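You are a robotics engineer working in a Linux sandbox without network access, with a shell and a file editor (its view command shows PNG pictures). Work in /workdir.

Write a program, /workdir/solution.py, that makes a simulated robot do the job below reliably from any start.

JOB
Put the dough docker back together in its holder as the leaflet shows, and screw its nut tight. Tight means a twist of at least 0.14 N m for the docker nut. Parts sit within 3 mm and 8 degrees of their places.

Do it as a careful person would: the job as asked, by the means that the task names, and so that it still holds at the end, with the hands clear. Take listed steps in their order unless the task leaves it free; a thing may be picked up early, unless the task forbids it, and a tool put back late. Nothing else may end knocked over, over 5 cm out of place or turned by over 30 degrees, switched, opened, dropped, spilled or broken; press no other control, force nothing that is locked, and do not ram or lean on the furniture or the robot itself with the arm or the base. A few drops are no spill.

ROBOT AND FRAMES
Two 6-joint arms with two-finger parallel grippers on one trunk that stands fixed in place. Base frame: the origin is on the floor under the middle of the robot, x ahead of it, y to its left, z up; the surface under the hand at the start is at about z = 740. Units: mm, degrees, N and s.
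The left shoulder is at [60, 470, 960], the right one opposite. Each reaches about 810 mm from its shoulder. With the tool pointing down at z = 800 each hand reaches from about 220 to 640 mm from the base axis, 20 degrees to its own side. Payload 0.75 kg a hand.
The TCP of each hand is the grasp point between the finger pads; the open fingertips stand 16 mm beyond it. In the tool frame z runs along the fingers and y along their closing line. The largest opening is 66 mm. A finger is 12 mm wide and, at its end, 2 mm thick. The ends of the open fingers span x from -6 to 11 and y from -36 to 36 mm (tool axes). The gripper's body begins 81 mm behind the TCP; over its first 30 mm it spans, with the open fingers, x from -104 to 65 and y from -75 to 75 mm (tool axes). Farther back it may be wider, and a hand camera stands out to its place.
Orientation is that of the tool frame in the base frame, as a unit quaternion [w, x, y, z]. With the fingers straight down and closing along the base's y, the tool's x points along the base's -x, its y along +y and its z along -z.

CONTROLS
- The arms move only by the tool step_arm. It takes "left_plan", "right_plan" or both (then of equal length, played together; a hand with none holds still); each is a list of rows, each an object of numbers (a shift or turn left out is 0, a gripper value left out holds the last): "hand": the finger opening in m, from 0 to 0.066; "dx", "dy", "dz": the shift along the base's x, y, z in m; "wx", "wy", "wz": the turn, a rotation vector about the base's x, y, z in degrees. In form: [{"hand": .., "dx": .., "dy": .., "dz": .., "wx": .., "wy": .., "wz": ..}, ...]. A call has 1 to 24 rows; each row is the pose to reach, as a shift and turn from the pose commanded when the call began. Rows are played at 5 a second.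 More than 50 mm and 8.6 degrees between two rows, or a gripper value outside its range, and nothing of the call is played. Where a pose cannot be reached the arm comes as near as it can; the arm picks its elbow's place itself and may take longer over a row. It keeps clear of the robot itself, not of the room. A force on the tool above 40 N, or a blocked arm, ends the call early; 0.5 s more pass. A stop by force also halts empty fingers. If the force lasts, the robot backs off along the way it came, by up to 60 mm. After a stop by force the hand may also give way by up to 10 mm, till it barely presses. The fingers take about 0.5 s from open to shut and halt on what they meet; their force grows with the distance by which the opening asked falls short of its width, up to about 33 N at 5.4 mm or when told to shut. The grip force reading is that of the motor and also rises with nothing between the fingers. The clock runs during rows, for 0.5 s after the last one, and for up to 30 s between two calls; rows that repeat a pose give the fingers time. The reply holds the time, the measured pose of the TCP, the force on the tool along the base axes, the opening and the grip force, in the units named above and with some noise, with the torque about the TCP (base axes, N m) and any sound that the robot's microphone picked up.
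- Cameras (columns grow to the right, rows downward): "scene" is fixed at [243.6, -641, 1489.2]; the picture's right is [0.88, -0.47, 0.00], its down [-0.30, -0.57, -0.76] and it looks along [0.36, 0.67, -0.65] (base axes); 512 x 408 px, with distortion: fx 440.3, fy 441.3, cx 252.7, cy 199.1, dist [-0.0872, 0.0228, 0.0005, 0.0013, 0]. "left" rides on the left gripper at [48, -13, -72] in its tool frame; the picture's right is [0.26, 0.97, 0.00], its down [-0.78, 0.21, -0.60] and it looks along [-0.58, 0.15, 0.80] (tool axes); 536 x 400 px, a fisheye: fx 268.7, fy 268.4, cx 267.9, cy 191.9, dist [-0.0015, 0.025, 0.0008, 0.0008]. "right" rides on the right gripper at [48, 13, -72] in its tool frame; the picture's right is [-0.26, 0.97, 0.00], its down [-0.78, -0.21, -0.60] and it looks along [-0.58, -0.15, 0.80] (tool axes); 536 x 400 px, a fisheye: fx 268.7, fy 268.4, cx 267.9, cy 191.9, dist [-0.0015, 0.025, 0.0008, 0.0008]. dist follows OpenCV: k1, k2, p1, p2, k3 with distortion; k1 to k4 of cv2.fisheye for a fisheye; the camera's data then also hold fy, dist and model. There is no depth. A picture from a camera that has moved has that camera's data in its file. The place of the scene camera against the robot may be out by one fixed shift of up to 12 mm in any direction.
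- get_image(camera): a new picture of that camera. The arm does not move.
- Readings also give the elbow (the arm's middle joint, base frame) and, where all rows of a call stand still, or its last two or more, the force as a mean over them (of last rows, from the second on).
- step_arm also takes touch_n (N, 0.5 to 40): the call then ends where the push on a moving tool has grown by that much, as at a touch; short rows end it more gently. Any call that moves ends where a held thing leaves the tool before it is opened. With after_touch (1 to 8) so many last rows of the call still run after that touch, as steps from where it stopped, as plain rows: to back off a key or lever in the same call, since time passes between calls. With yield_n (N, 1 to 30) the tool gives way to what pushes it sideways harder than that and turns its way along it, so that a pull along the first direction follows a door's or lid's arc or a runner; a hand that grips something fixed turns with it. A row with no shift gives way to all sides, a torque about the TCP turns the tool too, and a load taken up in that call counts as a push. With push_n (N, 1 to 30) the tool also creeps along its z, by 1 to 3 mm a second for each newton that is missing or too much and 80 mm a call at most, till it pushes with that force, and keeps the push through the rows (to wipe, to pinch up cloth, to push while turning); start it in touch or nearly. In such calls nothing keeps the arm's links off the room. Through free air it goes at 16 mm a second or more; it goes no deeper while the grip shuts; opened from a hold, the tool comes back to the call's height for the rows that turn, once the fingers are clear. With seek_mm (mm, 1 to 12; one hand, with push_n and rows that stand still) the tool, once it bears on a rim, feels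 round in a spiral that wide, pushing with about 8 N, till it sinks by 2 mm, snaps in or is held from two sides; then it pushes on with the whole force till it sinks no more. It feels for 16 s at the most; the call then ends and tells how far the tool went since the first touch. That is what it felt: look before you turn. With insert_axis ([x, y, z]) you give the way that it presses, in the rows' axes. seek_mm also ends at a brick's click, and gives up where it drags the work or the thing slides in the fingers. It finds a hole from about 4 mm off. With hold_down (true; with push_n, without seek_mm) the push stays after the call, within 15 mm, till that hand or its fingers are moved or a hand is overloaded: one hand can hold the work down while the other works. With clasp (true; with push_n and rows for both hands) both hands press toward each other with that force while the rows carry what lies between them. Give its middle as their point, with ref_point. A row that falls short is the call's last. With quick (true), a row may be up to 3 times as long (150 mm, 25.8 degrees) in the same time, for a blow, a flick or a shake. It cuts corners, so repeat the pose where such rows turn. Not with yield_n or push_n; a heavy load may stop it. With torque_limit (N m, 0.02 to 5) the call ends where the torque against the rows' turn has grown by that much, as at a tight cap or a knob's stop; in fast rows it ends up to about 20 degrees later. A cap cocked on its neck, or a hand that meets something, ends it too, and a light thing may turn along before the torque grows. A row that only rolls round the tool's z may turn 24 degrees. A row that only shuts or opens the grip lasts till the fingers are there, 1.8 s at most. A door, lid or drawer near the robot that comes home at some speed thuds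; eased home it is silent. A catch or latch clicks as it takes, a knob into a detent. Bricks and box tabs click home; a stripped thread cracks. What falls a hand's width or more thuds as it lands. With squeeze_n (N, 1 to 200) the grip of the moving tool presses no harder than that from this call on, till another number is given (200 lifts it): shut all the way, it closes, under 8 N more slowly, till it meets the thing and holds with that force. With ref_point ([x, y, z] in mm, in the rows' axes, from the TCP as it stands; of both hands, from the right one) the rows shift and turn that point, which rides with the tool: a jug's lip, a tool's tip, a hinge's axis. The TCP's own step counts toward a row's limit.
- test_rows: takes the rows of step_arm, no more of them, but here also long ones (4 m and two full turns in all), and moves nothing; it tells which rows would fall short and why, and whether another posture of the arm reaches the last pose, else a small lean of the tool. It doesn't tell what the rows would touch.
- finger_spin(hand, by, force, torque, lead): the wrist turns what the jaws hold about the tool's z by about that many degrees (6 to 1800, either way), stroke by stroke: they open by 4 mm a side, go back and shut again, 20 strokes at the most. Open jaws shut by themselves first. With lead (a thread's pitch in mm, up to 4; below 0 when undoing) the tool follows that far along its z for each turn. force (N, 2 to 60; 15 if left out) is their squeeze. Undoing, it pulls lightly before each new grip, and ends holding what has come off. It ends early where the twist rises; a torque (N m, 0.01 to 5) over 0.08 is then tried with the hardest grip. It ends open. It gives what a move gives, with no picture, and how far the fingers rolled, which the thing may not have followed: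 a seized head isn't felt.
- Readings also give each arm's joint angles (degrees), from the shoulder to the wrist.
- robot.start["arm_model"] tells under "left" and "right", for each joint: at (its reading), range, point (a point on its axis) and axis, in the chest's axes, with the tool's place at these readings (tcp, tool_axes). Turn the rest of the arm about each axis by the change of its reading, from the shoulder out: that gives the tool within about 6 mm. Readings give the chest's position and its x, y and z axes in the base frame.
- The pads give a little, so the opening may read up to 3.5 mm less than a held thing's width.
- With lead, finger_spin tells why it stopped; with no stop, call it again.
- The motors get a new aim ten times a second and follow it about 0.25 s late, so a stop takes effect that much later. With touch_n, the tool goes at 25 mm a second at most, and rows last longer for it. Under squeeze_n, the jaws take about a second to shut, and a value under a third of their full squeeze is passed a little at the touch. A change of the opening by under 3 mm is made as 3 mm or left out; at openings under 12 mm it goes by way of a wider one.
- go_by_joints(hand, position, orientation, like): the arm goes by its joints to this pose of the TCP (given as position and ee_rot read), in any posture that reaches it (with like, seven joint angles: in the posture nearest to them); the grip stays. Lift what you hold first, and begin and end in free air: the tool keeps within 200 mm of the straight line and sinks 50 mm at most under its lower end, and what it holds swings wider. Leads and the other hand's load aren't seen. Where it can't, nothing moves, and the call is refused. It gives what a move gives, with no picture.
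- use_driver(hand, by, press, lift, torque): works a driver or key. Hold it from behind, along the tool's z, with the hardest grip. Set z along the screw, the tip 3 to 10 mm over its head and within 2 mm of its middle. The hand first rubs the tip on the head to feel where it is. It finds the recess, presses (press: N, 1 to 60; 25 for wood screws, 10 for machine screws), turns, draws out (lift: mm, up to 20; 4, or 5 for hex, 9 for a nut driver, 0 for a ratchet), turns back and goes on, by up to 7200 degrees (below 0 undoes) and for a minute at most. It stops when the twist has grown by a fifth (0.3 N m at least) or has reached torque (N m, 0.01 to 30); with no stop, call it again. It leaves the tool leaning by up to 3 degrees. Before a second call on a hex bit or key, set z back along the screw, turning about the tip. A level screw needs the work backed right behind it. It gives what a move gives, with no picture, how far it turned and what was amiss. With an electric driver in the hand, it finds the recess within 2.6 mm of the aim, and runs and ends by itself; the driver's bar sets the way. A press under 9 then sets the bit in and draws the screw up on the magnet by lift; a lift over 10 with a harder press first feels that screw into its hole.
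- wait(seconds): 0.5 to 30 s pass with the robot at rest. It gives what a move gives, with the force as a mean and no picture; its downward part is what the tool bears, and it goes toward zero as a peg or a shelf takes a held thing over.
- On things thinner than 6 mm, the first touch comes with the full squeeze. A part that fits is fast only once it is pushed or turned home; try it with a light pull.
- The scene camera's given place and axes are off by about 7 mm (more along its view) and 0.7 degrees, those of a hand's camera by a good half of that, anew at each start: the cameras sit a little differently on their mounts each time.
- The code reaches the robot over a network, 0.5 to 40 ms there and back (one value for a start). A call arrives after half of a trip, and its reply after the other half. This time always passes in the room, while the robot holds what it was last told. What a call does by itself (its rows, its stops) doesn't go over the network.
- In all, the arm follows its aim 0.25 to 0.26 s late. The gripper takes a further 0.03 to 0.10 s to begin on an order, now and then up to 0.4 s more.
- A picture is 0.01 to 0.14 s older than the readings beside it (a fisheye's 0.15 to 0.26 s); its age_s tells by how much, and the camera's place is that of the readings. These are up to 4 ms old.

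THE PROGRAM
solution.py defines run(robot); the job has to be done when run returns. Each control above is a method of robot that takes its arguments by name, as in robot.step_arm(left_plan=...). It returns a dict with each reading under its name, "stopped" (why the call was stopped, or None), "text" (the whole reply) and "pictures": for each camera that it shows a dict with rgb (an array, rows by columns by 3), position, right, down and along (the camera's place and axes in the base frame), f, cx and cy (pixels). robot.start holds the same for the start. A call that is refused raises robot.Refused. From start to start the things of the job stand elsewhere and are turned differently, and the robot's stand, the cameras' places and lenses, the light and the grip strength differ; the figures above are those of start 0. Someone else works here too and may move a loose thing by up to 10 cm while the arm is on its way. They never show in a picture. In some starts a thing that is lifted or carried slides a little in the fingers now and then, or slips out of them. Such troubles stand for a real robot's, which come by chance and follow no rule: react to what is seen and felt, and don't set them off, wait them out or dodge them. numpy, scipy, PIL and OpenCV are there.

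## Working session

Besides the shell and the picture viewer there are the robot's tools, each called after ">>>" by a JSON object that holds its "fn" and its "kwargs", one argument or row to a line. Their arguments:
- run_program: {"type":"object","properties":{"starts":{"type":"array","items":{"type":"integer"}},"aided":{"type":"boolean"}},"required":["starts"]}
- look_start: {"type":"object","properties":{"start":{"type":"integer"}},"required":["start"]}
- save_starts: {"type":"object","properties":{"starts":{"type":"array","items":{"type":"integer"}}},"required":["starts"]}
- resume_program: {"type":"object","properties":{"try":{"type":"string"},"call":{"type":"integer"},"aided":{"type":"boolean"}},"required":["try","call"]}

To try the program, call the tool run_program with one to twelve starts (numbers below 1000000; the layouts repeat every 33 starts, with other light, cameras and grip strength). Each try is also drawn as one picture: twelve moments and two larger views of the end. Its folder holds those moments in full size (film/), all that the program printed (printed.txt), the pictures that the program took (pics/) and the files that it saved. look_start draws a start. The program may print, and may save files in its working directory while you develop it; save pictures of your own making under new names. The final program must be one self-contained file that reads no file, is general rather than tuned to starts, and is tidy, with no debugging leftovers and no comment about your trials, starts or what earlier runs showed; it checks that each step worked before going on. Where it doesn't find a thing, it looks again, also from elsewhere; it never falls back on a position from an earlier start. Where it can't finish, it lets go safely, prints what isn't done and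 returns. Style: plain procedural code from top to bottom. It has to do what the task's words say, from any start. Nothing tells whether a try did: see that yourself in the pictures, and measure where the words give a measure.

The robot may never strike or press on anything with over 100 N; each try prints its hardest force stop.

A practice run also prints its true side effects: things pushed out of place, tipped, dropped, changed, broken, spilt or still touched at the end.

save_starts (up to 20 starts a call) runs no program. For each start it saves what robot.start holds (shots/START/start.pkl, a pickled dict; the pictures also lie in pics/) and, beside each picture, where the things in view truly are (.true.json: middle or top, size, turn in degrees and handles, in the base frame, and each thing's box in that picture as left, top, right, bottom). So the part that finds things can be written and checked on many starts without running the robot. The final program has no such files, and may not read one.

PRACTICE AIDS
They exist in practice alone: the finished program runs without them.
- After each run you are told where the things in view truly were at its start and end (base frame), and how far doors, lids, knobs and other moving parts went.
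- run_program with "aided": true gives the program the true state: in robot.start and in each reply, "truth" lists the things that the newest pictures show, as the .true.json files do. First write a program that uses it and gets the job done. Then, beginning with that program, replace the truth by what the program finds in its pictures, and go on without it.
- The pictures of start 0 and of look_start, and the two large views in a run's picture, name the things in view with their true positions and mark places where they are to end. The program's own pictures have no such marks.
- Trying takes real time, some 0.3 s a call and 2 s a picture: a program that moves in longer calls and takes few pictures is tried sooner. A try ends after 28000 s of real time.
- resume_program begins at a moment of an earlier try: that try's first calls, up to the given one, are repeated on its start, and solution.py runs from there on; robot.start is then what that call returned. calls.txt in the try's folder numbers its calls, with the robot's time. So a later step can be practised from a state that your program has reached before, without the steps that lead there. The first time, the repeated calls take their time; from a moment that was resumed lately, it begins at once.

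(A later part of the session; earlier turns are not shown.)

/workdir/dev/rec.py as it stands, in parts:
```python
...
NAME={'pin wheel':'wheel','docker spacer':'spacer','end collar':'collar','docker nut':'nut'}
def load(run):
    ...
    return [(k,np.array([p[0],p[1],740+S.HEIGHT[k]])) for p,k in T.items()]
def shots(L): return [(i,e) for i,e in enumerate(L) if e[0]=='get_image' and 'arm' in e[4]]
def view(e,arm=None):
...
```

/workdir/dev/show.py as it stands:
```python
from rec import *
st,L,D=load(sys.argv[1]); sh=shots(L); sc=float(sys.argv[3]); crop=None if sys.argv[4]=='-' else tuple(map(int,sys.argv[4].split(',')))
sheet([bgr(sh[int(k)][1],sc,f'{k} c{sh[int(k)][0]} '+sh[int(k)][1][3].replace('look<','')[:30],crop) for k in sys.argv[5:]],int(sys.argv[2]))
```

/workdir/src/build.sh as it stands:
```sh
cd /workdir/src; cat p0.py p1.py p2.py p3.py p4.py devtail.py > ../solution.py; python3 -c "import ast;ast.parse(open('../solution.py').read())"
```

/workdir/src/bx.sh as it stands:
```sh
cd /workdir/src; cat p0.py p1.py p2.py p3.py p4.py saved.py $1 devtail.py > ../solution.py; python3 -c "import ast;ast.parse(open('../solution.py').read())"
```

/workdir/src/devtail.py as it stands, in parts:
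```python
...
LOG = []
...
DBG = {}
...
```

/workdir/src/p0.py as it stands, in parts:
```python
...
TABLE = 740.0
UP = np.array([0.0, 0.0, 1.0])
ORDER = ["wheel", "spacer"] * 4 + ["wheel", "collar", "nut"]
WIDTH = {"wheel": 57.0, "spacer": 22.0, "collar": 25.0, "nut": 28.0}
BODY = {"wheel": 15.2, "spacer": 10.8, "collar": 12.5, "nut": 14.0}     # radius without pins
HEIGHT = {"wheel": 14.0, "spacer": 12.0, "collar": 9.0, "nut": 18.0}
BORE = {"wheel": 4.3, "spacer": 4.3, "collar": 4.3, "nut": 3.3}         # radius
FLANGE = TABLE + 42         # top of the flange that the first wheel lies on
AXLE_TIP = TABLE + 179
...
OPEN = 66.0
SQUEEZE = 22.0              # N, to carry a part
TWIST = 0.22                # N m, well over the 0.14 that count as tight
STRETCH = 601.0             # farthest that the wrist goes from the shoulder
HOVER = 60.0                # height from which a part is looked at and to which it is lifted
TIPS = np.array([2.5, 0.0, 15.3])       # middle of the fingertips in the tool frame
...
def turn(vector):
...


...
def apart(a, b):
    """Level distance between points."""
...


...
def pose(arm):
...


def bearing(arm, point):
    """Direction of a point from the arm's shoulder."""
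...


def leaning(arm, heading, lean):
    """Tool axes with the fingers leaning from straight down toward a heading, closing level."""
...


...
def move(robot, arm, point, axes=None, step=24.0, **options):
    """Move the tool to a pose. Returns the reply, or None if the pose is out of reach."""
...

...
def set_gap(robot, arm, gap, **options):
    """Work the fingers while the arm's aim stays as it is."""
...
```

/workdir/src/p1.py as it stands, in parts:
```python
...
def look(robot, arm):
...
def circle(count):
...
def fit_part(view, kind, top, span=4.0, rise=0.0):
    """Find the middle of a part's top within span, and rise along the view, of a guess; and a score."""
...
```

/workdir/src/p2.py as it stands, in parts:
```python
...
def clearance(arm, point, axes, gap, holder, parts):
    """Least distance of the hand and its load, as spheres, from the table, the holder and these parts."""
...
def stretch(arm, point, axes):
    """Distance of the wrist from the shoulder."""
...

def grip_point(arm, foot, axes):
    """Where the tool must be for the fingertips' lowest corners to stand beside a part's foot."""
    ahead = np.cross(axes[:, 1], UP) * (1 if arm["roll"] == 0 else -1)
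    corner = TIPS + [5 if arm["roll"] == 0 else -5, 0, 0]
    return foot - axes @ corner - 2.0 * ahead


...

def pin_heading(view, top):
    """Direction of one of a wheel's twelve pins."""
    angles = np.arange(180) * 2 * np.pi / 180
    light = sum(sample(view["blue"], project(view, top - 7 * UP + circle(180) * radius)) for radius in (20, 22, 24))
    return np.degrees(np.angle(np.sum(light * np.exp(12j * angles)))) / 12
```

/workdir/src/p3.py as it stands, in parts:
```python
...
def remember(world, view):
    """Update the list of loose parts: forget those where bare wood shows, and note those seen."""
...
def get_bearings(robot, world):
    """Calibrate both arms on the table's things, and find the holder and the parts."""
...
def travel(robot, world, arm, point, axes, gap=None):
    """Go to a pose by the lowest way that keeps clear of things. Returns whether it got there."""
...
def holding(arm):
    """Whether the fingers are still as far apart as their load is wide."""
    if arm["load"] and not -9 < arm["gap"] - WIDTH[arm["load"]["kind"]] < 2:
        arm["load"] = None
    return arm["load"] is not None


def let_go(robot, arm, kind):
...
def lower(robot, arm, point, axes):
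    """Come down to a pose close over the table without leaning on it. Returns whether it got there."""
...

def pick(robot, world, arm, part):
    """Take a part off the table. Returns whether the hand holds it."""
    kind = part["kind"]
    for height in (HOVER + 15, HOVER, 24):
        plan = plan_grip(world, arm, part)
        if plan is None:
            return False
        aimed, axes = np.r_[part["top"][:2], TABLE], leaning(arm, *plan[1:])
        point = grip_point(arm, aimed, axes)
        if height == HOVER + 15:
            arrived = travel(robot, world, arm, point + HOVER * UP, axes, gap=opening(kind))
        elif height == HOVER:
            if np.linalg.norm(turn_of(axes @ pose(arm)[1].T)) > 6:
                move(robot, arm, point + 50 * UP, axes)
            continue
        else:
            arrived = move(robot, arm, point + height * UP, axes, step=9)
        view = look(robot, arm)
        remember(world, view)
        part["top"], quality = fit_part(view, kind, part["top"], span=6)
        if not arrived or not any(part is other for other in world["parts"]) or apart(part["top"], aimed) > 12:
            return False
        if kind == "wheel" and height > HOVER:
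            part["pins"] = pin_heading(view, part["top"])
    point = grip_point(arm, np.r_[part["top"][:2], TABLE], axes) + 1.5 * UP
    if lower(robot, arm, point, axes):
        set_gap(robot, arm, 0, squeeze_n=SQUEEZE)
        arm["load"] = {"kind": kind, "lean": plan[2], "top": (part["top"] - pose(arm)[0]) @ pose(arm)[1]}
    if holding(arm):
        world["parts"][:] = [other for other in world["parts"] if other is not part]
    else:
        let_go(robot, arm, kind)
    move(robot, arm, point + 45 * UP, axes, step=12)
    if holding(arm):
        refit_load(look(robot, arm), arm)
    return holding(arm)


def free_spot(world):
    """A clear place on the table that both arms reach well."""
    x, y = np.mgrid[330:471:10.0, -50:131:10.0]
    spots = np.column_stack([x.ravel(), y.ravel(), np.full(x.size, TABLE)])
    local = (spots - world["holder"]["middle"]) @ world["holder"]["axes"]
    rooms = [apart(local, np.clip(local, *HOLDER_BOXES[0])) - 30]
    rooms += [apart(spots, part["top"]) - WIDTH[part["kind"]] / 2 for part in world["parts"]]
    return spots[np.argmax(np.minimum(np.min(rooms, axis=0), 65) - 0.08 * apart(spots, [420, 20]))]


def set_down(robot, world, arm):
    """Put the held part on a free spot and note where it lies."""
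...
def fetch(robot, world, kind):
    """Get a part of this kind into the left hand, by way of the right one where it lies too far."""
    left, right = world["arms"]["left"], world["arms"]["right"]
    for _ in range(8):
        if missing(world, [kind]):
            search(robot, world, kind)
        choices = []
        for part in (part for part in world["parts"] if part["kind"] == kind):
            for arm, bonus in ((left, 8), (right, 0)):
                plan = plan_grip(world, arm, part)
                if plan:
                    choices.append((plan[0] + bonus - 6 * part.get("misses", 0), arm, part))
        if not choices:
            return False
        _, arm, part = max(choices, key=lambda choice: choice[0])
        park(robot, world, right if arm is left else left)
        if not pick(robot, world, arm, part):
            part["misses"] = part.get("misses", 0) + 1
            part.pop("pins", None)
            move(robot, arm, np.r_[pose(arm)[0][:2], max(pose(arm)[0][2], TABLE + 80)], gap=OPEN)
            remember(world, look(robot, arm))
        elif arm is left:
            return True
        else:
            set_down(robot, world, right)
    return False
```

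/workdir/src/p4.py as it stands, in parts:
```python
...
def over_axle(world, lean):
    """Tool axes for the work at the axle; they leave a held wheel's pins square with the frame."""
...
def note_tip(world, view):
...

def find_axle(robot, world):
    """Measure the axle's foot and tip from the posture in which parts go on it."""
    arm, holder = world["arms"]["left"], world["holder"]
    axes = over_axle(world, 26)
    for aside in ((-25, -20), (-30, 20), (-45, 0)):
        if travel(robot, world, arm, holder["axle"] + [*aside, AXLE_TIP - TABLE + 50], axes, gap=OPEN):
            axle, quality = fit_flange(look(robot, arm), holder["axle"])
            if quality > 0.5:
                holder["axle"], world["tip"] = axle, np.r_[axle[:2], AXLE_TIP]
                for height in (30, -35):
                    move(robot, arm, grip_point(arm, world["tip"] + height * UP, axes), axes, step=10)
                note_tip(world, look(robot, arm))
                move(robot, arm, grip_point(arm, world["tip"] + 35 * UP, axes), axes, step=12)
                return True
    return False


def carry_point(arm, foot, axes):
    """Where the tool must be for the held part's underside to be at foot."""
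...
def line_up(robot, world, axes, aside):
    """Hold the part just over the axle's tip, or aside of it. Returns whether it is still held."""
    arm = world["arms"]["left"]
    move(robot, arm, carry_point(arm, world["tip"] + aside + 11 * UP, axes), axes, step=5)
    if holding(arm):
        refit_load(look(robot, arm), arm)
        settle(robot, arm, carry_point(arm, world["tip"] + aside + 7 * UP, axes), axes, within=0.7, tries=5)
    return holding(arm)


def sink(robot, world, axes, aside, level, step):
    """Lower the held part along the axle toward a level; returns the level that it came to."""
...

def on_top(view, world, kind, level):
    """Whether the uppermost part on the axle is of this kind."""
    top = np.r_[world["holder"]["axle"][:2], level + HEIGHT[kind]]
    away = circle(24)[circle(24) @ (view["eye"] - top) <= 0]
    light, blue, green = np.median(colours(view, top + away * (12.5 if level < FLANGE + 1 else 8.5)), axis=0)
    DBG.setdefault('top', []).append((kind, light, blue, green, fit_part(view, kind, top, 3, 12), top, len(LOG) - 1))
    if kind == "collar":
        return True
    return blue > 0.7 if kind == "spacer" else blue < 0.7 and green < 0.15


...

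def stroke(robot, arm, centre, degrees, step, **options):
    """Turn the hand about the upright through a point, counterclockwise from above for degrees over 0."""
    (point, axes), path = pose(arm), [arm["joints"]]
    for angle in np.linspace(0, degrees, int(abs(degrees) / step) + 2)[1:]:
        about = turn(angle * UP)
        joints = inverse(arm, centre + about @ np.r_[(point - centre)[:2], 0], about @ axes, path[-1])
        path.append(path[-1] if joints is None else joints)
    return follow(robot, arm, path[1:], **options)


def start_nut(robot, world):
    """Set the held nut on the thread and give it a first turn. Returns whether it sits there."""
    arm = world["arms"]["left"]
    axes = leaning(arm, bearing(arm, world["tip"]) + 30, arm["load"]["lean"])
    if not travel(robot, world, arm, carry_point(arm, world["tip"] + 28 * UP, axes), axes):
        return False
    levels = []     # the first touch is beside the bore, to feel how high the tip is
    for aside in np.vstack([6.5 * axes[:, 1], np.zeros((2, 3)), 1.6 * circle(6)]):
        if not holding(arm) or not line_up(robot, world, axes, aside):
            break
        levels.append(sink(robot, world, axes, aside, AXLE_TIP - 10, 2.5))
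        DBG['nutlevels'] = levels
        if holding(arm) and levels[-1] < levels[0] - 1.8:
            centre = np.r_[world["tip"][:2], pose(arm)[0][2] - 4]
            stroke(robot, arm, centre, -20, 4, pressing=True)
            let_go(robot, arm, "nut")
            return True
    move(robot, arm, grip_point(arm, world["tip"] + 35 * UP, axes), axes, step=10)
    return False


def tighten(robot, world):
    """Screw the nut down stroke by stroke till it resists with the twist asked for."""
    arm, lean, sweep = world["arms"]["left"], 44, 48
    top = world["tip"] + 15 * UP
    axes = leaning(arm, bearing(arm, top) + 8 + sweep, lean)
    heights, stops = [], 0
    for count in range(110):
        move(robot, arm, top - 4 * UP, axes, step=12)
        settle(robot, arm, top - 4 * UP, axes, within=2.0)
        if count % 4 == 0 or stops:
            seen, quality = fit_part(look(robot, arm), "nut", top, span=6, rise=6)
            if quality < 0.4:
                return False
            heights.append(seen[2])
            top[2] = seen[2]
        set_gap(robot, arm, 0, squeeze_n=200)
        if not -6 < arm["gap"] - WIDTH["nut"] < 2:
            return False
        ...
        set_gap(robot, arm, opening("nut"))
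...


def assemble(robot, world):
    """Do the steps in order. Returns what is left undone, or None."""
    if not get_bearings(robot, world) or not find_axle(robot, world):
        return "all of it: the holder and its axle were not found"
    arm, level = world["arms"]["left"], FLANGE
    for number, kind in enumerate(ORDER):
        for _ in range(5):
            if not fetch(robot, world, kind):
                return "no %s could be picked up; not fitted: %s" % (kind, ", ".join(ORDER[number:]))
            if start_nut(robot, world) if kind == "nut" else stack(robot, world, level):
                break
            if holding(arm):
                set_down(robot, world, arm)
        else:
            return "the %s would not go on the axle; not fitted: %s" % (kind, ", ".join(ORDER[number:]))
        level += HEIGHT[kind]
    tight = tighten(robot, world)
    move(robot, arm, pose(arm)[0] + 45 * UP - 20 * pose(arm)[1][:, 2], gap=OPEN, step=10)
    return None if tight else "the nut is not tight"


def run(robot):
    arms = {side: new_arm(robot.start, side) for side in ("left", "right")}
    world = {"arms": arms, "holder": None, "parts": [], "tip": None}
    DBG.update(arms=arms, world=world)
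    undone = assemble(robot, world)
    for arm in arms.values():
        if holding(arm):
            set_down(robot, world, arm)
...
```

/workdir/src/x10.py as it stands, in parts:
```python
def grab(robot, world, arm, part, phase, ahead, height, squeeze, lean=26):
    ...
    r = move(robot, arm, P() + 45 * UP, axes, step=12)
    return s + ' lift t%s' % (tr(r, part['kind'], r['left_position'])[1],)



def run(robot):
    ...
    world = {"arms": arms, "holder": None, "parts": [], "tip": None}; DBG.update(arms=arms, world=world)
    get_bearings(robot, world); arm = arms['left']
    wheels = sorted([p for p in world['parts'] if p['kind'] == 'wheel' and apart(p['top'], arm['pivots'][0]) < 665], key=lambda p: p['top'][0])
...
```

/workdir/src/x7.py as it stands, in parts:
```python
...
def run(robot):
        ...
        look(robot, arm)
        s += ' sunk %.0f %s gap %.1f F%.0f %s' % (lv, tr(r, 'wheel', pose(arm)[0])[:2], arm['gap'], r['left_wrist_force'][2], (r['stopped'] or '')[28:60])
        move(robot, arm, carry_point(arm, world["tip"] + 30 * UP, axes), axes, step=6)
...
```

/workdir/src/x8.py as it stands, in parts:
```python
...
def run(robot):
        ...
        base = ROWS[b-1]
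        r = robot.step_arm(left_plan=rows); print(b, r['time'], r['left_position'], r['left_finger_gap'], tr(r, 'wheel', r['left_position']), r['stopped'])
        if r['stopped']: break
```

```bash
cd /workdir; python3 - <<'E'
s=open('src/p0.py').read()
s=s.replace('''FLANGE = TABLE + 42 ''','''GRIP = {"wheel": 8.0, "spacer": 1.5, "collar": 1.2, "nut": 1.5}         # fingertips over its underside
FLANGE = TABLE + 42 ''')
open('src/p0.py','w').write(s)

s=open('src/p2.py').read()
a=s.index('def grip_point'); b=s.index('def pin_heading')
s=s[:a]+'''def tips_at(arm, spot, axes):
    """Where the tool must be for the fingertips' lowest corners to stand just short of a spot."""
    ahead = np.cross(axes[:, 1], UP) * (1 if arm["roll"] == 0 else -1)
    corner = TIPS + [5 if arm["roll"] == 0 else -5, 0, 0]
    return spot - axes @ corner - 2.0 * ahead


def grip_point(arm, part, axes):
    return tips_at(arm, part["top"] + (GRIP[part["kind"]] - HEIGHT[part["kind"]]) * UP, axes)


def opening(kind):
    return 2 * BODY[kind] + 20


def plan_grip(world, arm, part):
    """The best (score, heading, lean) to grip a part at; None if the arm has no way to."""
    left = arm["side"] == "left"
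    others = [other for other in world["parts"] if other is not part and apart(other["top"], part["top"]) < 220]
    toward, plans = bearing(arm, part["top"]), []
    swings = np.arange(14, 65, 8) if left else np.arange(-70, 71, 10)
    if "pins" in part:      # a wheel is taken by its hub, each fingertip in the notch between two pins
        swings = np.unique(((swings + toward - part["pins"]) // 30) * 30 + 15 + part["pins"] - toward)
    for swing in swings[swings > 6] if left else swings:
        for lean in (26, 29, 32, 35, 40) if left else (10, 18, 25, 30, 34, 38, 41):
            axes = leaning(arm, toward + swing, lean)
            points = grip_point(arm, part, axes) + np.outer([0, 25, HOVER], UP)
            reach = max(stretch(arm, point, axes) for point in points)
            if reach > STRETCH:
                continue
            room = min(clearance(arm, point, axes, opening(part["kind"]), world["holder"], others) for point in points)
            if room > 2:
                score = min(room, 18) - 0.06 * abs(swing - 28 * left) - 0.2 * lean - 0.4 * max(reach - 580, 0)
                plans.append((score, toward + swing, lean))
    return max(plans, default=None)


'''+s[b:]
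open('src/p2.py','w').write(s)

s=open('src/p3.py').read()
s=s.replace('''not -9 < arm["gap"] - WIDTH[arm["load"]["kind"]] < 2:''','''not -4.5 < arm["gap"] - 2 * BODY[arm["load"]["kind"]] < 1.5:''')
a=s.index('def pick('); b=s.index('def free_spot')
s=s[:a]+'''def pick(robot, world, arm, part):
    """Take a part off the table. Returns whether the hand holds it."""
    kind = part["kind"]
    for height in (HOVER, 24):
        plan = plan_grip(world, arm, part)
        if plan is None:
            return False
        aimed, axes = part["top"], leaning(arm, *plan[1:])
        if not travel(robot, world, arm, grip_point(arm, part, axes) + height * UP, axes, gap=opening(kind)):
            return False
        view = look(robot, arm)
        remember(world, view)
        part["top"], _ = fit_part(view, kind, part["top"], span=6)
        if not any(part is other for other in world["parts"]) or apart(part["top"], aimed) > 12:
            return False
        if kind == "wheel":
            part["pins"] = pin_heading(view, part["top"])
    point = grip_point(arm, part, axes)
    if lower(robot, arm, point, axes):
        set_gap(robot, arm, 0, squeeze_n=SQUEEZE)
        arm["load"] = {"kind": kind, "lean": plan[2], "top": (part["top"] - pose(arm)[0]) @ pose(arm)[1]}
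    if holding(arm):
        world["parts"][:] = [other for other in world["parts"] if other is not part]
    else:
        let_go(robot, arm, kind)
    move(robot, arm, point + 45 * UP, axes, step=12)
    return holding(arm)


'''+s[b:]
open('src/p3.py','w').write(s)

s=open('src/p4.py').read()
s=s.replace('grip_point(arm, world["tip"]','tips_at(arm, world["tip"]')
s=s.replace('''aside + 11 * UP, axes), axes, step=5)''','''aside + 13 * UP, axes), axes, step=5)''')
s=s.replace('''aside + 7 * UP, axes), axes, within=0.7, tries=5)''','''aside + 10 * UP, axes), axes, within=0.9)''')
a=s.index('def on_top'); b=s.index('def stroke')
s=s[:a]+'''def inspect(robot, world, level):
    """A slanting view of the stack at this level."""
    arm, axle = world["arms"]["left"], world["holder"]["axle"]
    heading = bearing(arm, axle) + 20
    point = np.r_[axle[:2], level + 62] - turn(heading * UP) @ [100, 0, 0]
    travel(robot, world, arm, point, leaning(arm, heading, 46), gap=OPEN)
    return look(robot, arm)


def on_top(view, world, kind, level):
    DBG.setdefault('top', []).append((kind, level, len(LOG) - 1))
    t = [t for t in LOG[-1][2]['truth'] if kind in t['name'] and apart(t['centre'], world['tip']) < 15 and abs(t['centre'][2] - level - HEIGHT[kind] / 2) < 3]
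    return len(t) > 0


def stack(robot, world, level):
    """Slide the held part down the axle toward this level and let it go there."""
    arm = world["arms"]["left"]
    kind, axes = arm["load"]["kind"], over_axle(world, arm["load"]["lean"])
    if not travel(robot, world, arm, carry_point(arm, world["tip"] + 30 * UP, axes), axes):
        return
    for aside in np.vstack([np.zeros((2, 3)), 2.5 * circle(4)]):
        if not holding(arm) or not line_up(robot, world, axes, aside):
            break
        if sink(robot, world, axes, aside, max(level - 1, AXLE_TIP - 20), 3.5) < AXLE_TIP - 11 and holding(arm):
            sink(robot, world, axes, aside, max(level - 1, AXLE_TIP - 44 - GRIP[kind]), 4.5)
            let_go(robot, arm, kind)
            note_tip(world, look(robot, arm))
            break
    move(robot, arm, tips_at(arm, world["tip"] + 35 * UP, axes), axes, step=10)


'''+s[b:]
s=s.replace('''            if start_nut(robot, world) if kind == "nut" else stack(robot, world, level):
                break
            if holding(arm):
                set_down(robot, world, arm)
''','''            if kind == "nut":
                if start_nut(robot, world):
                    break
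            else:
                stack(robot, world, level)
            if holding(arm):
                set_down(robot, world, arm)
            elif on_top(inspect(robot, world, level), world, kind, level):
                break
''')
open('src/p4.py','w').write(s)
E
sh src/build.sh
```

```text
(no output)
```

>>> {"fn": "run_program", "kwargs": {
  "starts": [3],
  "aided": true
}}

```text
start 3: the program ran to its end; ended at 1006 s after 571 calls; force stops 0; side effects: none; picture: runs/020_start3/film.png
truly, at the start (base frame, mm): pin wheel middle [444.0, 196.0, 747.0], turned -112.0 degrees; docker spacer middle [442.0, 11.0, 746.0], turned -102.0 degrees; pin wheel middle [355.0, 263.0, 747.0], turned -74.0 degrees; docker spacer middle [434.0, -35.0, 746.0], turned -58.0 degrees; pin wheel middle [568.0, 276.0, 747.0], turned -90.0 degrees; docker spacer middle [377.0, -103.0, 746.0], turned -83.0 degrees; pin wheel middle [583.0, 199.0, 747.0], turned -52.0 degrees; docker spacer middle [425.0, -131.0, 746.0], turned -75.0 degrees; pin wheel middle [649.0, 377.0, 747.0], turned -48.0 degrees; end collar middle [619.0, -181.0, 744.0], turned -116.0 degrees; docker nut middle [566.0, -341.0, 749.0], turned -104.0 degrees; docker frame middle [570.0, -18.0, 836.0], turned -90.0 degrees
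truly, at the end (base frame, mm): pin wheel middle [570.0, 80.0, 789.0], turned -120.0 degrees; pin wheel middle [570.0, 80.0, 841.0], turned -90.0 degrees; pin wheel middle [570.0, 80.0, 866.0], turned -90.0 degrees; pin wheel middle [570.0, 80.0, 892.0], turned -60.0 degrees; pin wheel middle [570.0, 80.0, 815.0], turned -89.0 degrees; end collar middle [570.0, 80.0, 904.0], turned -90.0 degrees; docker nut middle [570.0, 80.0, 919.0], turned -52.0 degrees; docker frame middle [570.0, -17.0, 836.0], turned -90.0 degrees; leaflet middle [847.0, 86.0, 873.0], turned -104.0 degrees
The docker is assembled and its nut is tight.
```

View /workdir/runs/020_start3/film.png

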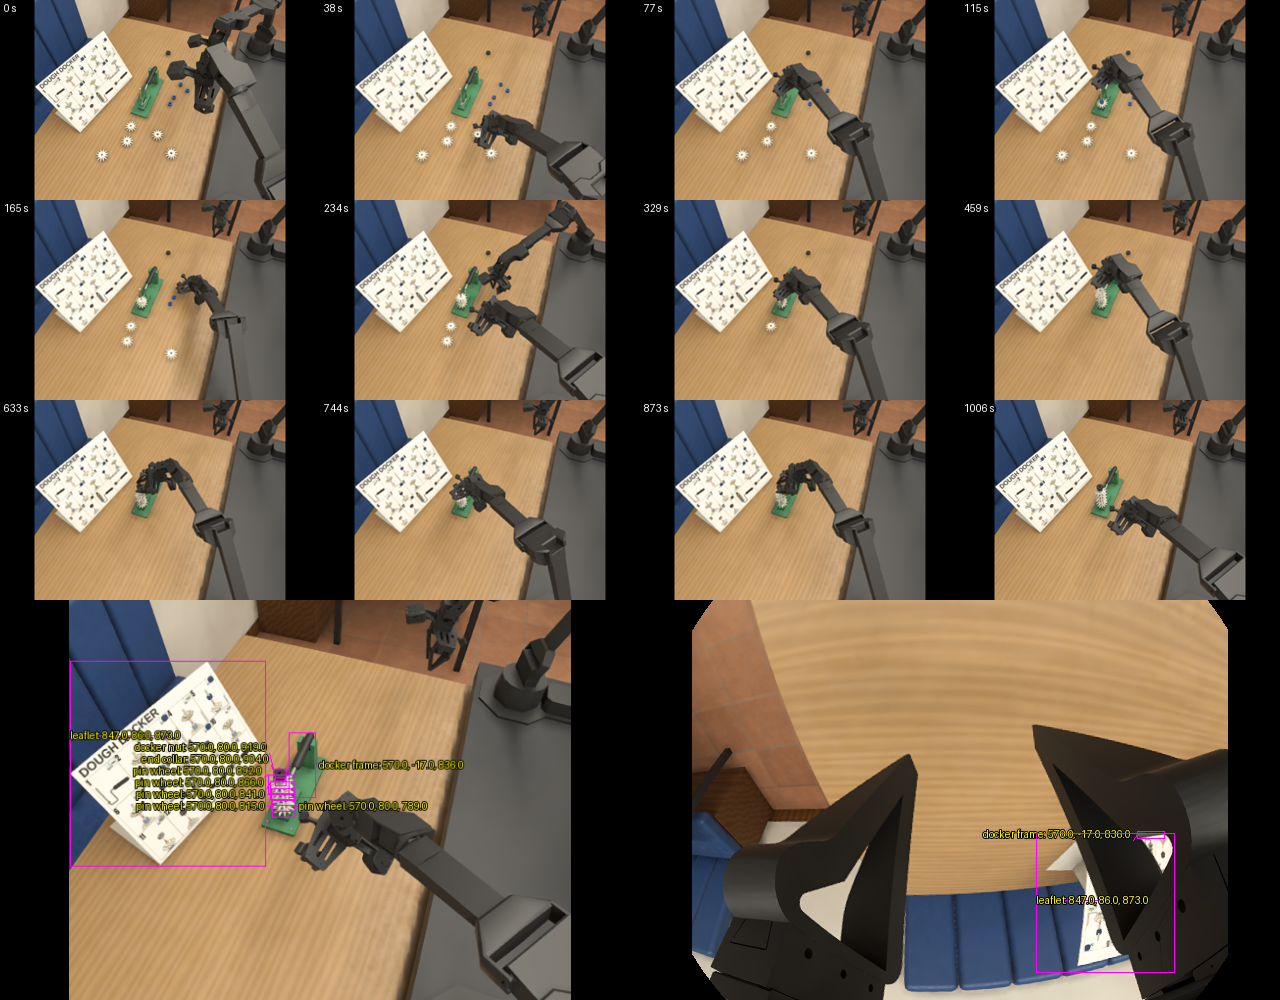

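```bash
cd /workdir/dev; cat > brief.py <<'E'
from rec import *
# one line per phase
def phase(w):
    for k in('tighten','start_nut','inspect','stack','set_down','pick','search','park','find_axle','get_bearings','fetch'):
        if k in w.split('<'): return k
    return w
def near(r,p):
    c=[t for t in r.get('truth',[]) if t['name'] in NAME]
    if not c: return ''
    t=min(c,key=lambda t:np.linalg.norm(np.array(t['centre'])-p)); return '%s(%d,%d,%d)t%d'%(NAME[t['name']][0],*t['centre'],t['tilt'])
st,L,D=load(sys.argv[1]); cur=None; line=''; sh=[k for k,e in shots(L)]
lo,hi=(int(sys.argv[2]),int(sys.argv[3])) if len(sys.argv)>2 else (0,9999)
for i,e in list(enumerate(L))[lo:hi]:
    ph=phase(e[3]); r=e[2]
    if e[0]=='get_image':
        if cur not in('get_bearings','tighten'): line+=' P%d'%sh.index(i)
        continue
    h='left' if 'left_plan' in e[1] else 'right'; p=np.array(r[h+'_position'])
    if ph!=cur: print(line); line='%d t%d %s %s'%(i,r['time'],h[0],ph); cur=ph
    if e[3].startswith('set_gap') and 'let_go' not in e[3] and ph!='tighten': line+=' gap%.1f %s'%(r[h+'_finger_gap'],near(r,p))
    if 'let_go' in e[3]: line+=' rel %s'%near(r,p)
    if 'sink' in e[3]: line+=' [%s>%s F%.0f]'%(near(L[i-1][2] if L[i-1][0]!='get_image' else L[i-2][2],p),near(r,p),r[h+'_wrist_force'][2])
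    if r.get('stopped') and ph!='tighten': line+=' STOP%d(%s)'%(i,r['stopped'].split(':')[1][:22])
    if 'heard' in r['text']: line+=' HEARD(%s)'%r['text'].split('heard: ')[1].split('\n')[0]
print(line)
E
python3 brief.py 020_start3; python3 -c "
from rec import *
st,L,D=load('020_start3'); print(D['nutlevels'])
for s in D['strokes'][:6]+D['strokes'][-8:]: print(s[0],round(s[1],1),(s[2] or '')[:50],*s[3:])"
```

```text
0 t3 r get_bearings
26 t45 l find_axle P13 P14
32 t54 l pick P15 P16 gap29.1 w(444,197,747)t2
42 t69 l stack P17 [w(569,80,937)t2>w(568,80,904)t2 F-0] [w(568,80,904)t2>w(568,80,876)t2 F-0] rel w(570,80,789)t0 P18
52 t86 l inspect P19
54 t89 l pick P20 P21 gap20.8 s(378,-102,746)t0
62 t102 l stack P22 [s(570,80,935)t1>s(569,81,901)t0 F-0] [s(569,81,901)t0>s(569,81,879)t0 F0] rel s(569,80,802)t1 P23
71 t117 l inspect P24
73 t121 l pick P25 P26 gap29.1 w(646,376,747)t0
83 t137 l stack P27 [w(568,81,940)t0>w(568,81,907)t0 F-0] [w(568,81,907)t0>w(568,81,876)t0 F-0] rel w(570,80,815)t0 P28
94 t156 l inspect P29
96 t159 l pick P30 P31 gap20.5 s(426,-129,746)t1
105 t174 l stack P32 [s(571,80,933)t1>s(570,80,903)t1 F-1] [s(570,80,903)t1>s(569,81,878)t1 F-0] rel s(570,81,828)t0 P33
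116 t193 l inspect P34
118 t196 l pick P35 P36 gap29.1 w(353,263,747)t1
128 t211 l stack P37 [w(570,80,938)t1>w(569,81,906)t1 F0] [w(569,81,906)t1>w(568,81,875)t1 F-1] rel w(570,80,841)t0 P38
138 t227 l inspect P39
140 t229 l park
141 t234 r pick P40 P41 gap20.5 s(434,-35,746)t0
153 t249 r set_down rel s(366,17,746)t0 P42
161 t264 r park
162 t268 l pick P43 P44 gap20.8 s(443,12,746)t0
172 t282 l stack P45 [s(570,80,935)t1>s(569,81,899)t1 F-1] [s(569,81,899)t1>s(568,81,877)t0 F-0] rel s(570,80,854)t2 P46
181 t297 l inspect P47
183 t300 l pick P48 P49 gap29.1 w(568,274,747)t0
193 t316 l stack P50 [w(569,81,936)t2>w(568,81,902)t1 F0] [w(568,81,902)t1>w(568,81,873)t0 F-2] rel w(570,80,867)t0 P51
204 t333 l inspect P52
206 t336 l pick P53 P54 gap20.8 s(366,18,746)t0
219 t355 l stack P55 [s(570,80,937)t1>s(569,81,899)t1 F-1] [s(569,81,899)t1>s(570,80,880)t0 F1] rel s(570,80,879)t0 P56
228 t370 l inspect P57
230 t373 l pick P58 P59 gap29.1 w(583,199,747)t1
240 t389 l stack P60 [w(570,81,938)t1>w(568,80,898)t1 F1] [w(568,80,898)t1>w(570,81,892)t1 F3] rel w(570,80,892)t0 P61
251 t405 l inspect P62
253 t407 l park
254 t411 r pick P63 P64 gap23.4 c(620,-181,745)t0
264 t427 r set_down rel c(416,15,744)t0 P65
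271 t441 r park
272 t445 l pick P66 P67 gap24.0 c(417,16,745)t0
281 t458 l stack P68 [c(571,81,938)t0>c(570,80,908)t0 F0] [c(570,80,908)t0>c(571,80,907)t0 F0] rel c(570,80,904)t0 P69
291 t472 l inspect P70
293 t475 l park
294 t478 r pick P71 P72 gap26.9 n(566,-339,750)t2
302 t492 r set_down rel n(414,16,749)t0 P73
311 t509 r park
312 t512 l pick P74 P75 gap26.2 n(415,18,749)t0
321 t525 l start_nut P76 [n(569,73,940)t1>n(571,72,928)t1 F8] P77 [n(569,80,936)t1>n(572,80,925)t1 F3] rel n(570,80,925)t0
333 t545 l tighten
569 t1003 l follow<follow<move<assemble
570 t1005 l park
[np.float64(919.1401809774582), np.float64(916.3610796839998)]
0 932.0  [2.0, -2.0, 4.1] [0.14, 0.09, 0.04] [ 0.4 -0.3 -2.4] ([571.0, 80.0, 925.0], 0, -120.0)
1 932.0  [0.4, -0.9, 3.3] [0.06, 0.01, 0.01] [ 1.2 -1.2 -2.3] ([570.0, 80.0, 925.0], 0, -171.0)
2 932.0  [1.9, -0.6, 5.5] [0.15, -0.03, 0.04] [ 2.3 -1.2 -2.7] ([571.0, 80.0, 925.0], 0, 142.0)
3 932.0  [1.0, -1.9, -1.0] [0.09, -0.09, -0.01] [ 0.2  0.5 -6. ] ([570.0, 81.0, 925.0], 0, 94.0)
4 930.6  [0.6, -0.4, 0.1] [-0.07, -0.21, -0.01] [ 1.4 -1.6 -5.6] ([569.0, 81.0, 925.0], 0, 44.0)
5 930.6  [-0.9, 0.0, 2.1] [0.04, -0.21, 0.0] [ 2.7 -1.  -2.6] ([571.0, 81.0, 924.0], 0, -4.0)
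41 926.4  [1.8, -2.8, -0.9] [0.15, 0.03, 0.04] [-1.  -0.2 -8.2] ([568.0, 81.0, 920.0], 1, 75.0)
42 926.4  [1.5, -1.3, 1.7] [0.14, 0.15, -0.01] [ 1.6 -0.3 -5.6] ([571.0, 81.0, 920.0], 0, 27.0)
43 926.4  [0.5, 0.1, 2.1] [-0.01, -0.19, -0.07] [ 1.2 -0.6 -2.2] ([570.0, 81.0, 919.0], 0, -22.0)
44 925.8 stopped in row 10 (left hand): the torque grew by  [1.3, 0.2, -0.5] [-0.19, 0.01, -0.19] [ 1.4 -1.8 -4.1] ([567.0, 81.0, 919.0], 1, -47.0)
45 925.4  [5.3, -5.0, 0.1] [-0.08, 0.24, 0.18] [ 1.4 -2.7 -4.7] ([567.0, 81.0, 919.0], 1, -51.0)
46 925.4 stopped in row 8 (left hand): the torque grew by t [2.8, -0.1, -0.5] [-0.11, -0.06, -0.19] [ 2.3 -1.9 -4.5] ([567.0, 80.0, 919.0], 1, -51.0)
47 926.1 stopped in row 7 (left hand): the torque grew by t [-2.8, 4.9, -0.6] [-0.01, -0.17, -0.13] [ 0.3 -0.  -7.7] ([569.0, 80.0, 919.0], 0, -52.0)
48 926.1 stopped in row 18 (left hand): the torque grew by  [3.5, -2.9, -0.8] [0.05, -0.06, 0.09] [ 3.8 -1.9 -4.2] ([567.0, 80.0, 919.0], 1, -51.0)
```

```bash
cd /workdir/dev; ls -l --time-style=full-iso ../solution.py ../runs/020_start3 | cut -c30-; ls -l --time-style=full-iso ../runs/020_start3/pics | sed -n '2p;$p' | cut -c30-; df -h /workdir | tail -1; python3 show.py 020_start3 5 1.8 160,0,380,220 19 24 29 34 39 47 52 57 62 70
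```

```text
9 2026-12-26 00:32:11.522673141 +0000 ../solution.py



1911 1970-01-01 00:00:00.000000000 +0000 calls.txt
4096 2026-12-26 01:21:22.670797615 +0000 film
5067 1970-01-01 00:00:00.000000000 +0000 film.png
2288 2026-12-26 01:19:40.591664726 +0000 pics
  46 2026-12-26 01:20:44.886796021 +0000 printed.txt
2495 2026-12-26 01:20:44.982796025 +0000 rec.pkl
7599 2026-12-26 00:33:21.989129156 +0000 solution.py
69 1970-01-01 00:00:00.000000000 +0000 000_left.json
45 1970-01-01 00:00:00.000000000 +0000 622_left.png
/dev/vda        252G  2.4G   79G   3% /
```

View /workdir/pics/a.png

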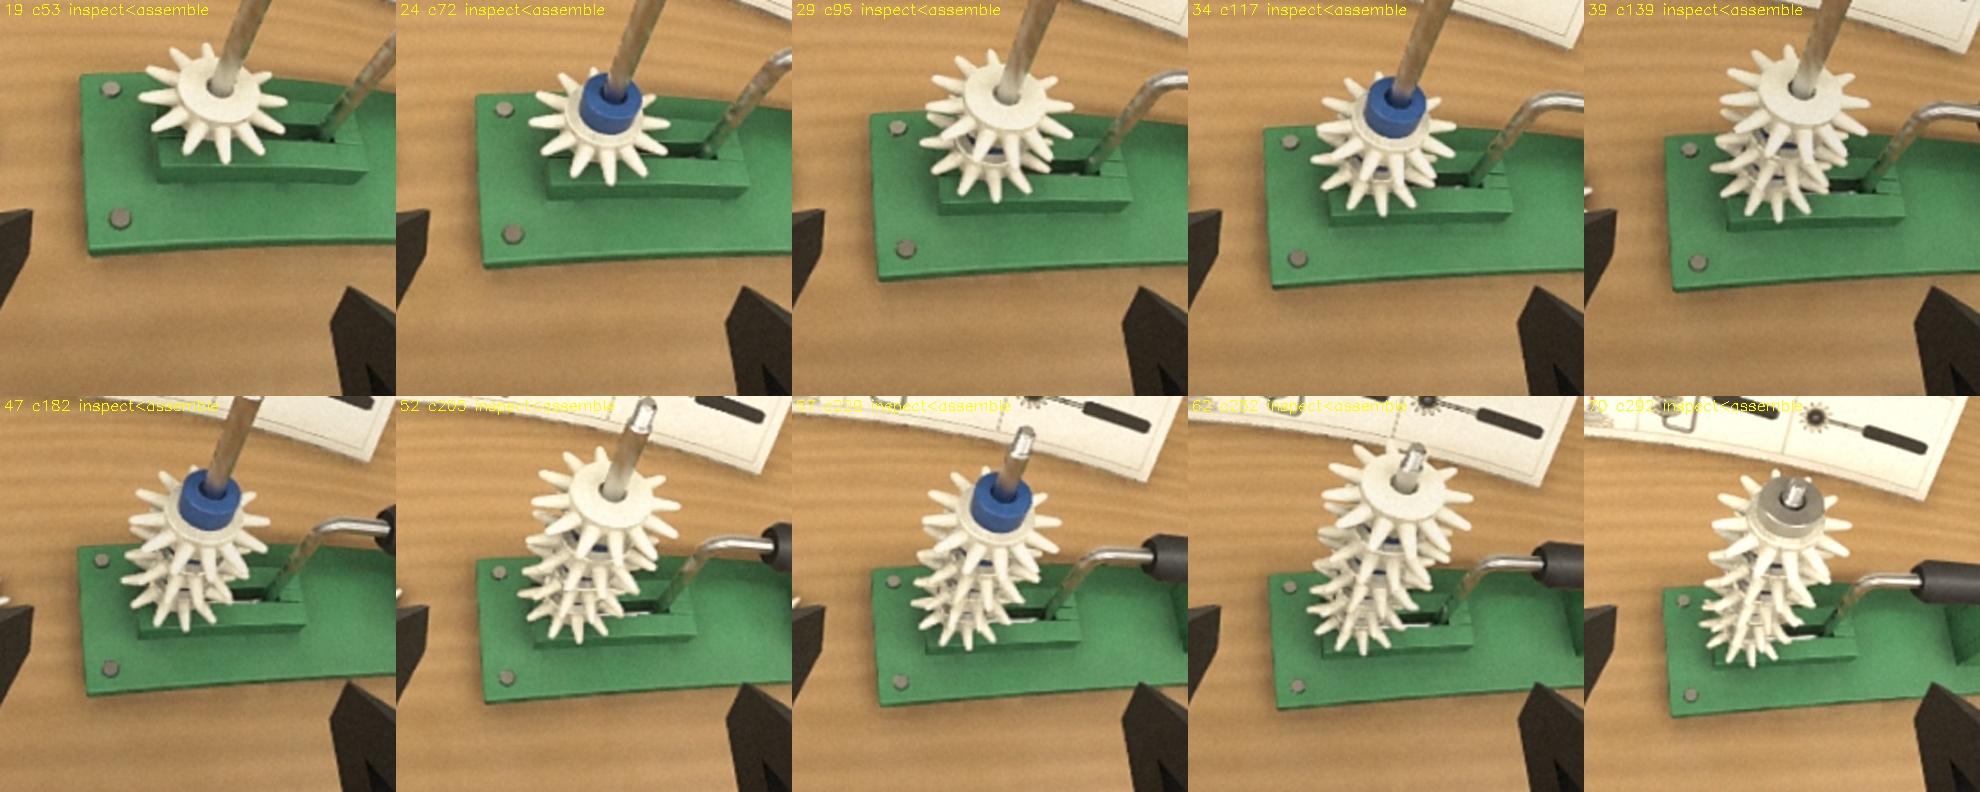

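```bash
cd /workdir/runs; for r in 009* 01* 02*; do echo $r $(stat -c %y $r/solution.py | cut -c12-19) $(stat -c %y $r/printed.txt | cut -c12-19) $(stat -c %y $r/film | cut -c12-19) $(tail -1 $r/calls.txt) ; done; ls -l --time-style=full-iso 020_start3/pics/*left.png | awk '{print $7,$9}' | sed -n '1~6p' | head -30; stat -c '%z %n' 020_start3/pics/*left.png | sed -n '1~4p' | cut -c12-19,36- | tr '\n' ' '; nproc; uptime
```

```text
009_start2 21:49:07 21:52:33 21:52:53 122 152.9 s step_arm
010_start2 21:56:17 21:58:30 21:58:39 86 114.8 s get_image
011_start2 22:00:23 22:25:24 22:26:02 506 901.3 s step_arm
012_start2 22:29:07 22:51:57 22:52:44 625 1117.8 s step_arm
013_start2 23:00:03 23:02:18 23:02:27 69 114.1 s step_arm
014_start2 23:04:20 23:18:11 23:18:35 418 635.4 s step_arm
015_start2 23:21:26 23:23:08 23:23:31 90 119.0 s get_image
016_start2 23:25:21 23:38:16 23:39:12 366 599.4 s step_arm
017_start2 23:41:39 23:45:03 23:45:17 143 220.6 s step_arm
018_start0 23:46:53 23:51:31 23:51:46 116 214.6 s step_arm
018_start1 23:46:49 23:59:17 23:59:50 333 659.8 s step_arm
018_start2 23:46:48 23:56:47 23:57:13 266 504.7 s step_arm
018_start3 23:46:49 00:00:43 00:01:09 380 730.7 s step_arm
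019_start1 00:15:18 00:28:31 00:28:59 283 586.6 s step_arm
019_start2 00:15:18 00:27:58 00:28:26 278 561.2 s step_arm
020_start3 00:33:21 01:20:44 01:21:22 571 1005.8 s step_arm
00:00:00.000000000 020_start3/pics/000_left.png
00:00:00.000000000 020_start3/pics/027_left.png
00:00:00.000000000 020_start3/pics/044_left.png
00:00:00.000000000 020_start3/pics/081_left.png
00:00:00.000000000 020_start3/pics/115_left.png
00:00:00.000000000 020_start3/pics/144_left.png
00:00:00.000000000 020_start3/pics/196_left.png
00:00:00.000000000 020_start3/pics/221_left.png
00:00:00.000000000 020_start3/pics/259_left.png
00:00:00.000000000 020_start3/pics/289_left.png
00:00:00.000000000 020_start3/pics/335_left.png
00:00:00.000000000 020_start3/pics/404_left.png
00:00:00.000000000 020_start3/pics/520_left.png
00:00:00.000000000 020_start3/pics/617_left.png
00:33:22 020_start3/pics/000_left.png 00:33:59 020_start3/pics/022_left.png 00:34:11 020_start3/pics/032_left.png 00:34:31 020_start3/pics/044_left.png 00:35:11 020_start3/pics/070_left.png 00:35:44 020_start3/pics/091_left.png 00:36:28 020_start3/pics/115_left.png 00:36:58 020_start3/pics/133_left.png 00:37:27 020_start3/pics/149_left.png 00:39:02 020_start3/pics/196_left.png 00:39:44 020_start3/pics/217_left.png 00:40:32 020_start3/pics/239_left.png 00:41:00 020_start3/pics/259_left.png 00:41:34 020_start3/pics/272_left.png 00:42:46 020_start3/pics/315_left.png 00:43:13 020_start3/pics/335_left.png 00:44:14 020_start3/pics/372_left.png 00:52:16 020_start3/pics/444_left.png 01:05:23 020_start3/pics/520_left.png 01:16:25 020_start3/pics/601_left.png 2
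 01:22:20 up  4:18,  0 users,  load average: 0.07, 0.03, 0.01
```

```bash
cd /workdir; python3 - <<'E'
s=open('src/p4.py').read()
a=s.index('def inspect'); b=s.index('def on_top')
s=s[:a]+'''def inspect(robot, world):
    """A slanting view of the whole axle."""
    arm = world["arms"]["left"]
    heading = bearing(arm, world["tip"]) + 20
    travel(robot, world, arm, world["tip"] + turn(heading * UP) @ [-105, 0, 25], leaning(arm, heading, 46), gap=OPEN)
    return look(robot, arm)


'''+s[b:]
a=s.index('def assemble'); b=s.index('def run')
s=s[:a]+'''def assemble(robot, world):
    """Do the steps in order. Returns what is left undone, or None."""
    if not get_bearings(robot, world) or not find_axle(robot, world):
        return "all of it: the holder and its axle were not found"
    arm, level = world["arms"]["left"], FLANGE
    inspect(robot, world)  # DBG
    for number, kind in enumerate(ORDER):
        for _ in range(5):
            if not fetch(robot, world, kind):
                return "no %s could be picked up; not fitted: %s" % (kind, ", ".join(ORDER[number:]))
            if kind == "nut":
                level = AXLE_TIP - 3
                start_nut(robot, world)
            else:
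                stack(robot, world, level)
            if holding(arm):
                set_down(robot, world, arm)
            elif on_top(inspect(robot, world), world, kind, level):
                break
        else:
            return "the %s would not go on the axle; not fitted: %s" % (kind, ", ".join(ORDER[number:]))
        level += HEIGHT[kind]
    tight = tighten(robot, world)
    move(robot, arm, pose(arm)[0] + 45 * UP - 20 * pose(arm)[1][:, 2], gap=OPEN, step=10)
    return None if tight else "the nut is not tight"


'''+s[b:]
s=s.replace('''            let_go(robot, arm, "nut")
            return True
    move(robot, arm, tips_at(arm, world["tip"] + 35 * UP, axes), axes, step=10)
    return False
''','''            let_go(robot, arm, "nut")
            break
    move(robot, arm, tips_at(arm, world["tip"] + 35 * UP, axes), axes, step=10)
''').replace('''a first turn. Returns whether it sits there."""''','''a first turn."""''').replace('''axes), axes):
        return False
    levels''','''axes), axes):
        return
    levels''')
s=s.replace('''    heights, stops = [], 0
    for count in range(110):
''','''    heights, stops = [], 0
    travel(robot, world, arm, top + 25 * UP, axes, gap=opening("nut"))
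    for count in range(STROKES):
''')
open('src/p4.py','w').write(s)
s=open('src/p3.py').read()
s=s.replace('((left, 8), (right, 0))','((left, 12), (right, 0))')
open('src/p3.py','w').write(s)
s=open('src/p0.py').read()
s=s.replace('STRETCH = 601.0','STROKES = 80                # at most, to screw the nut down\nSTRETCH = 601.0')
open('src/p0.py','w').write(s)
E
echo 'STROKES = 2' > src/short.py; echo > src/saved.py; sh src/bx.sh short.py
```

```text
(no output)
```

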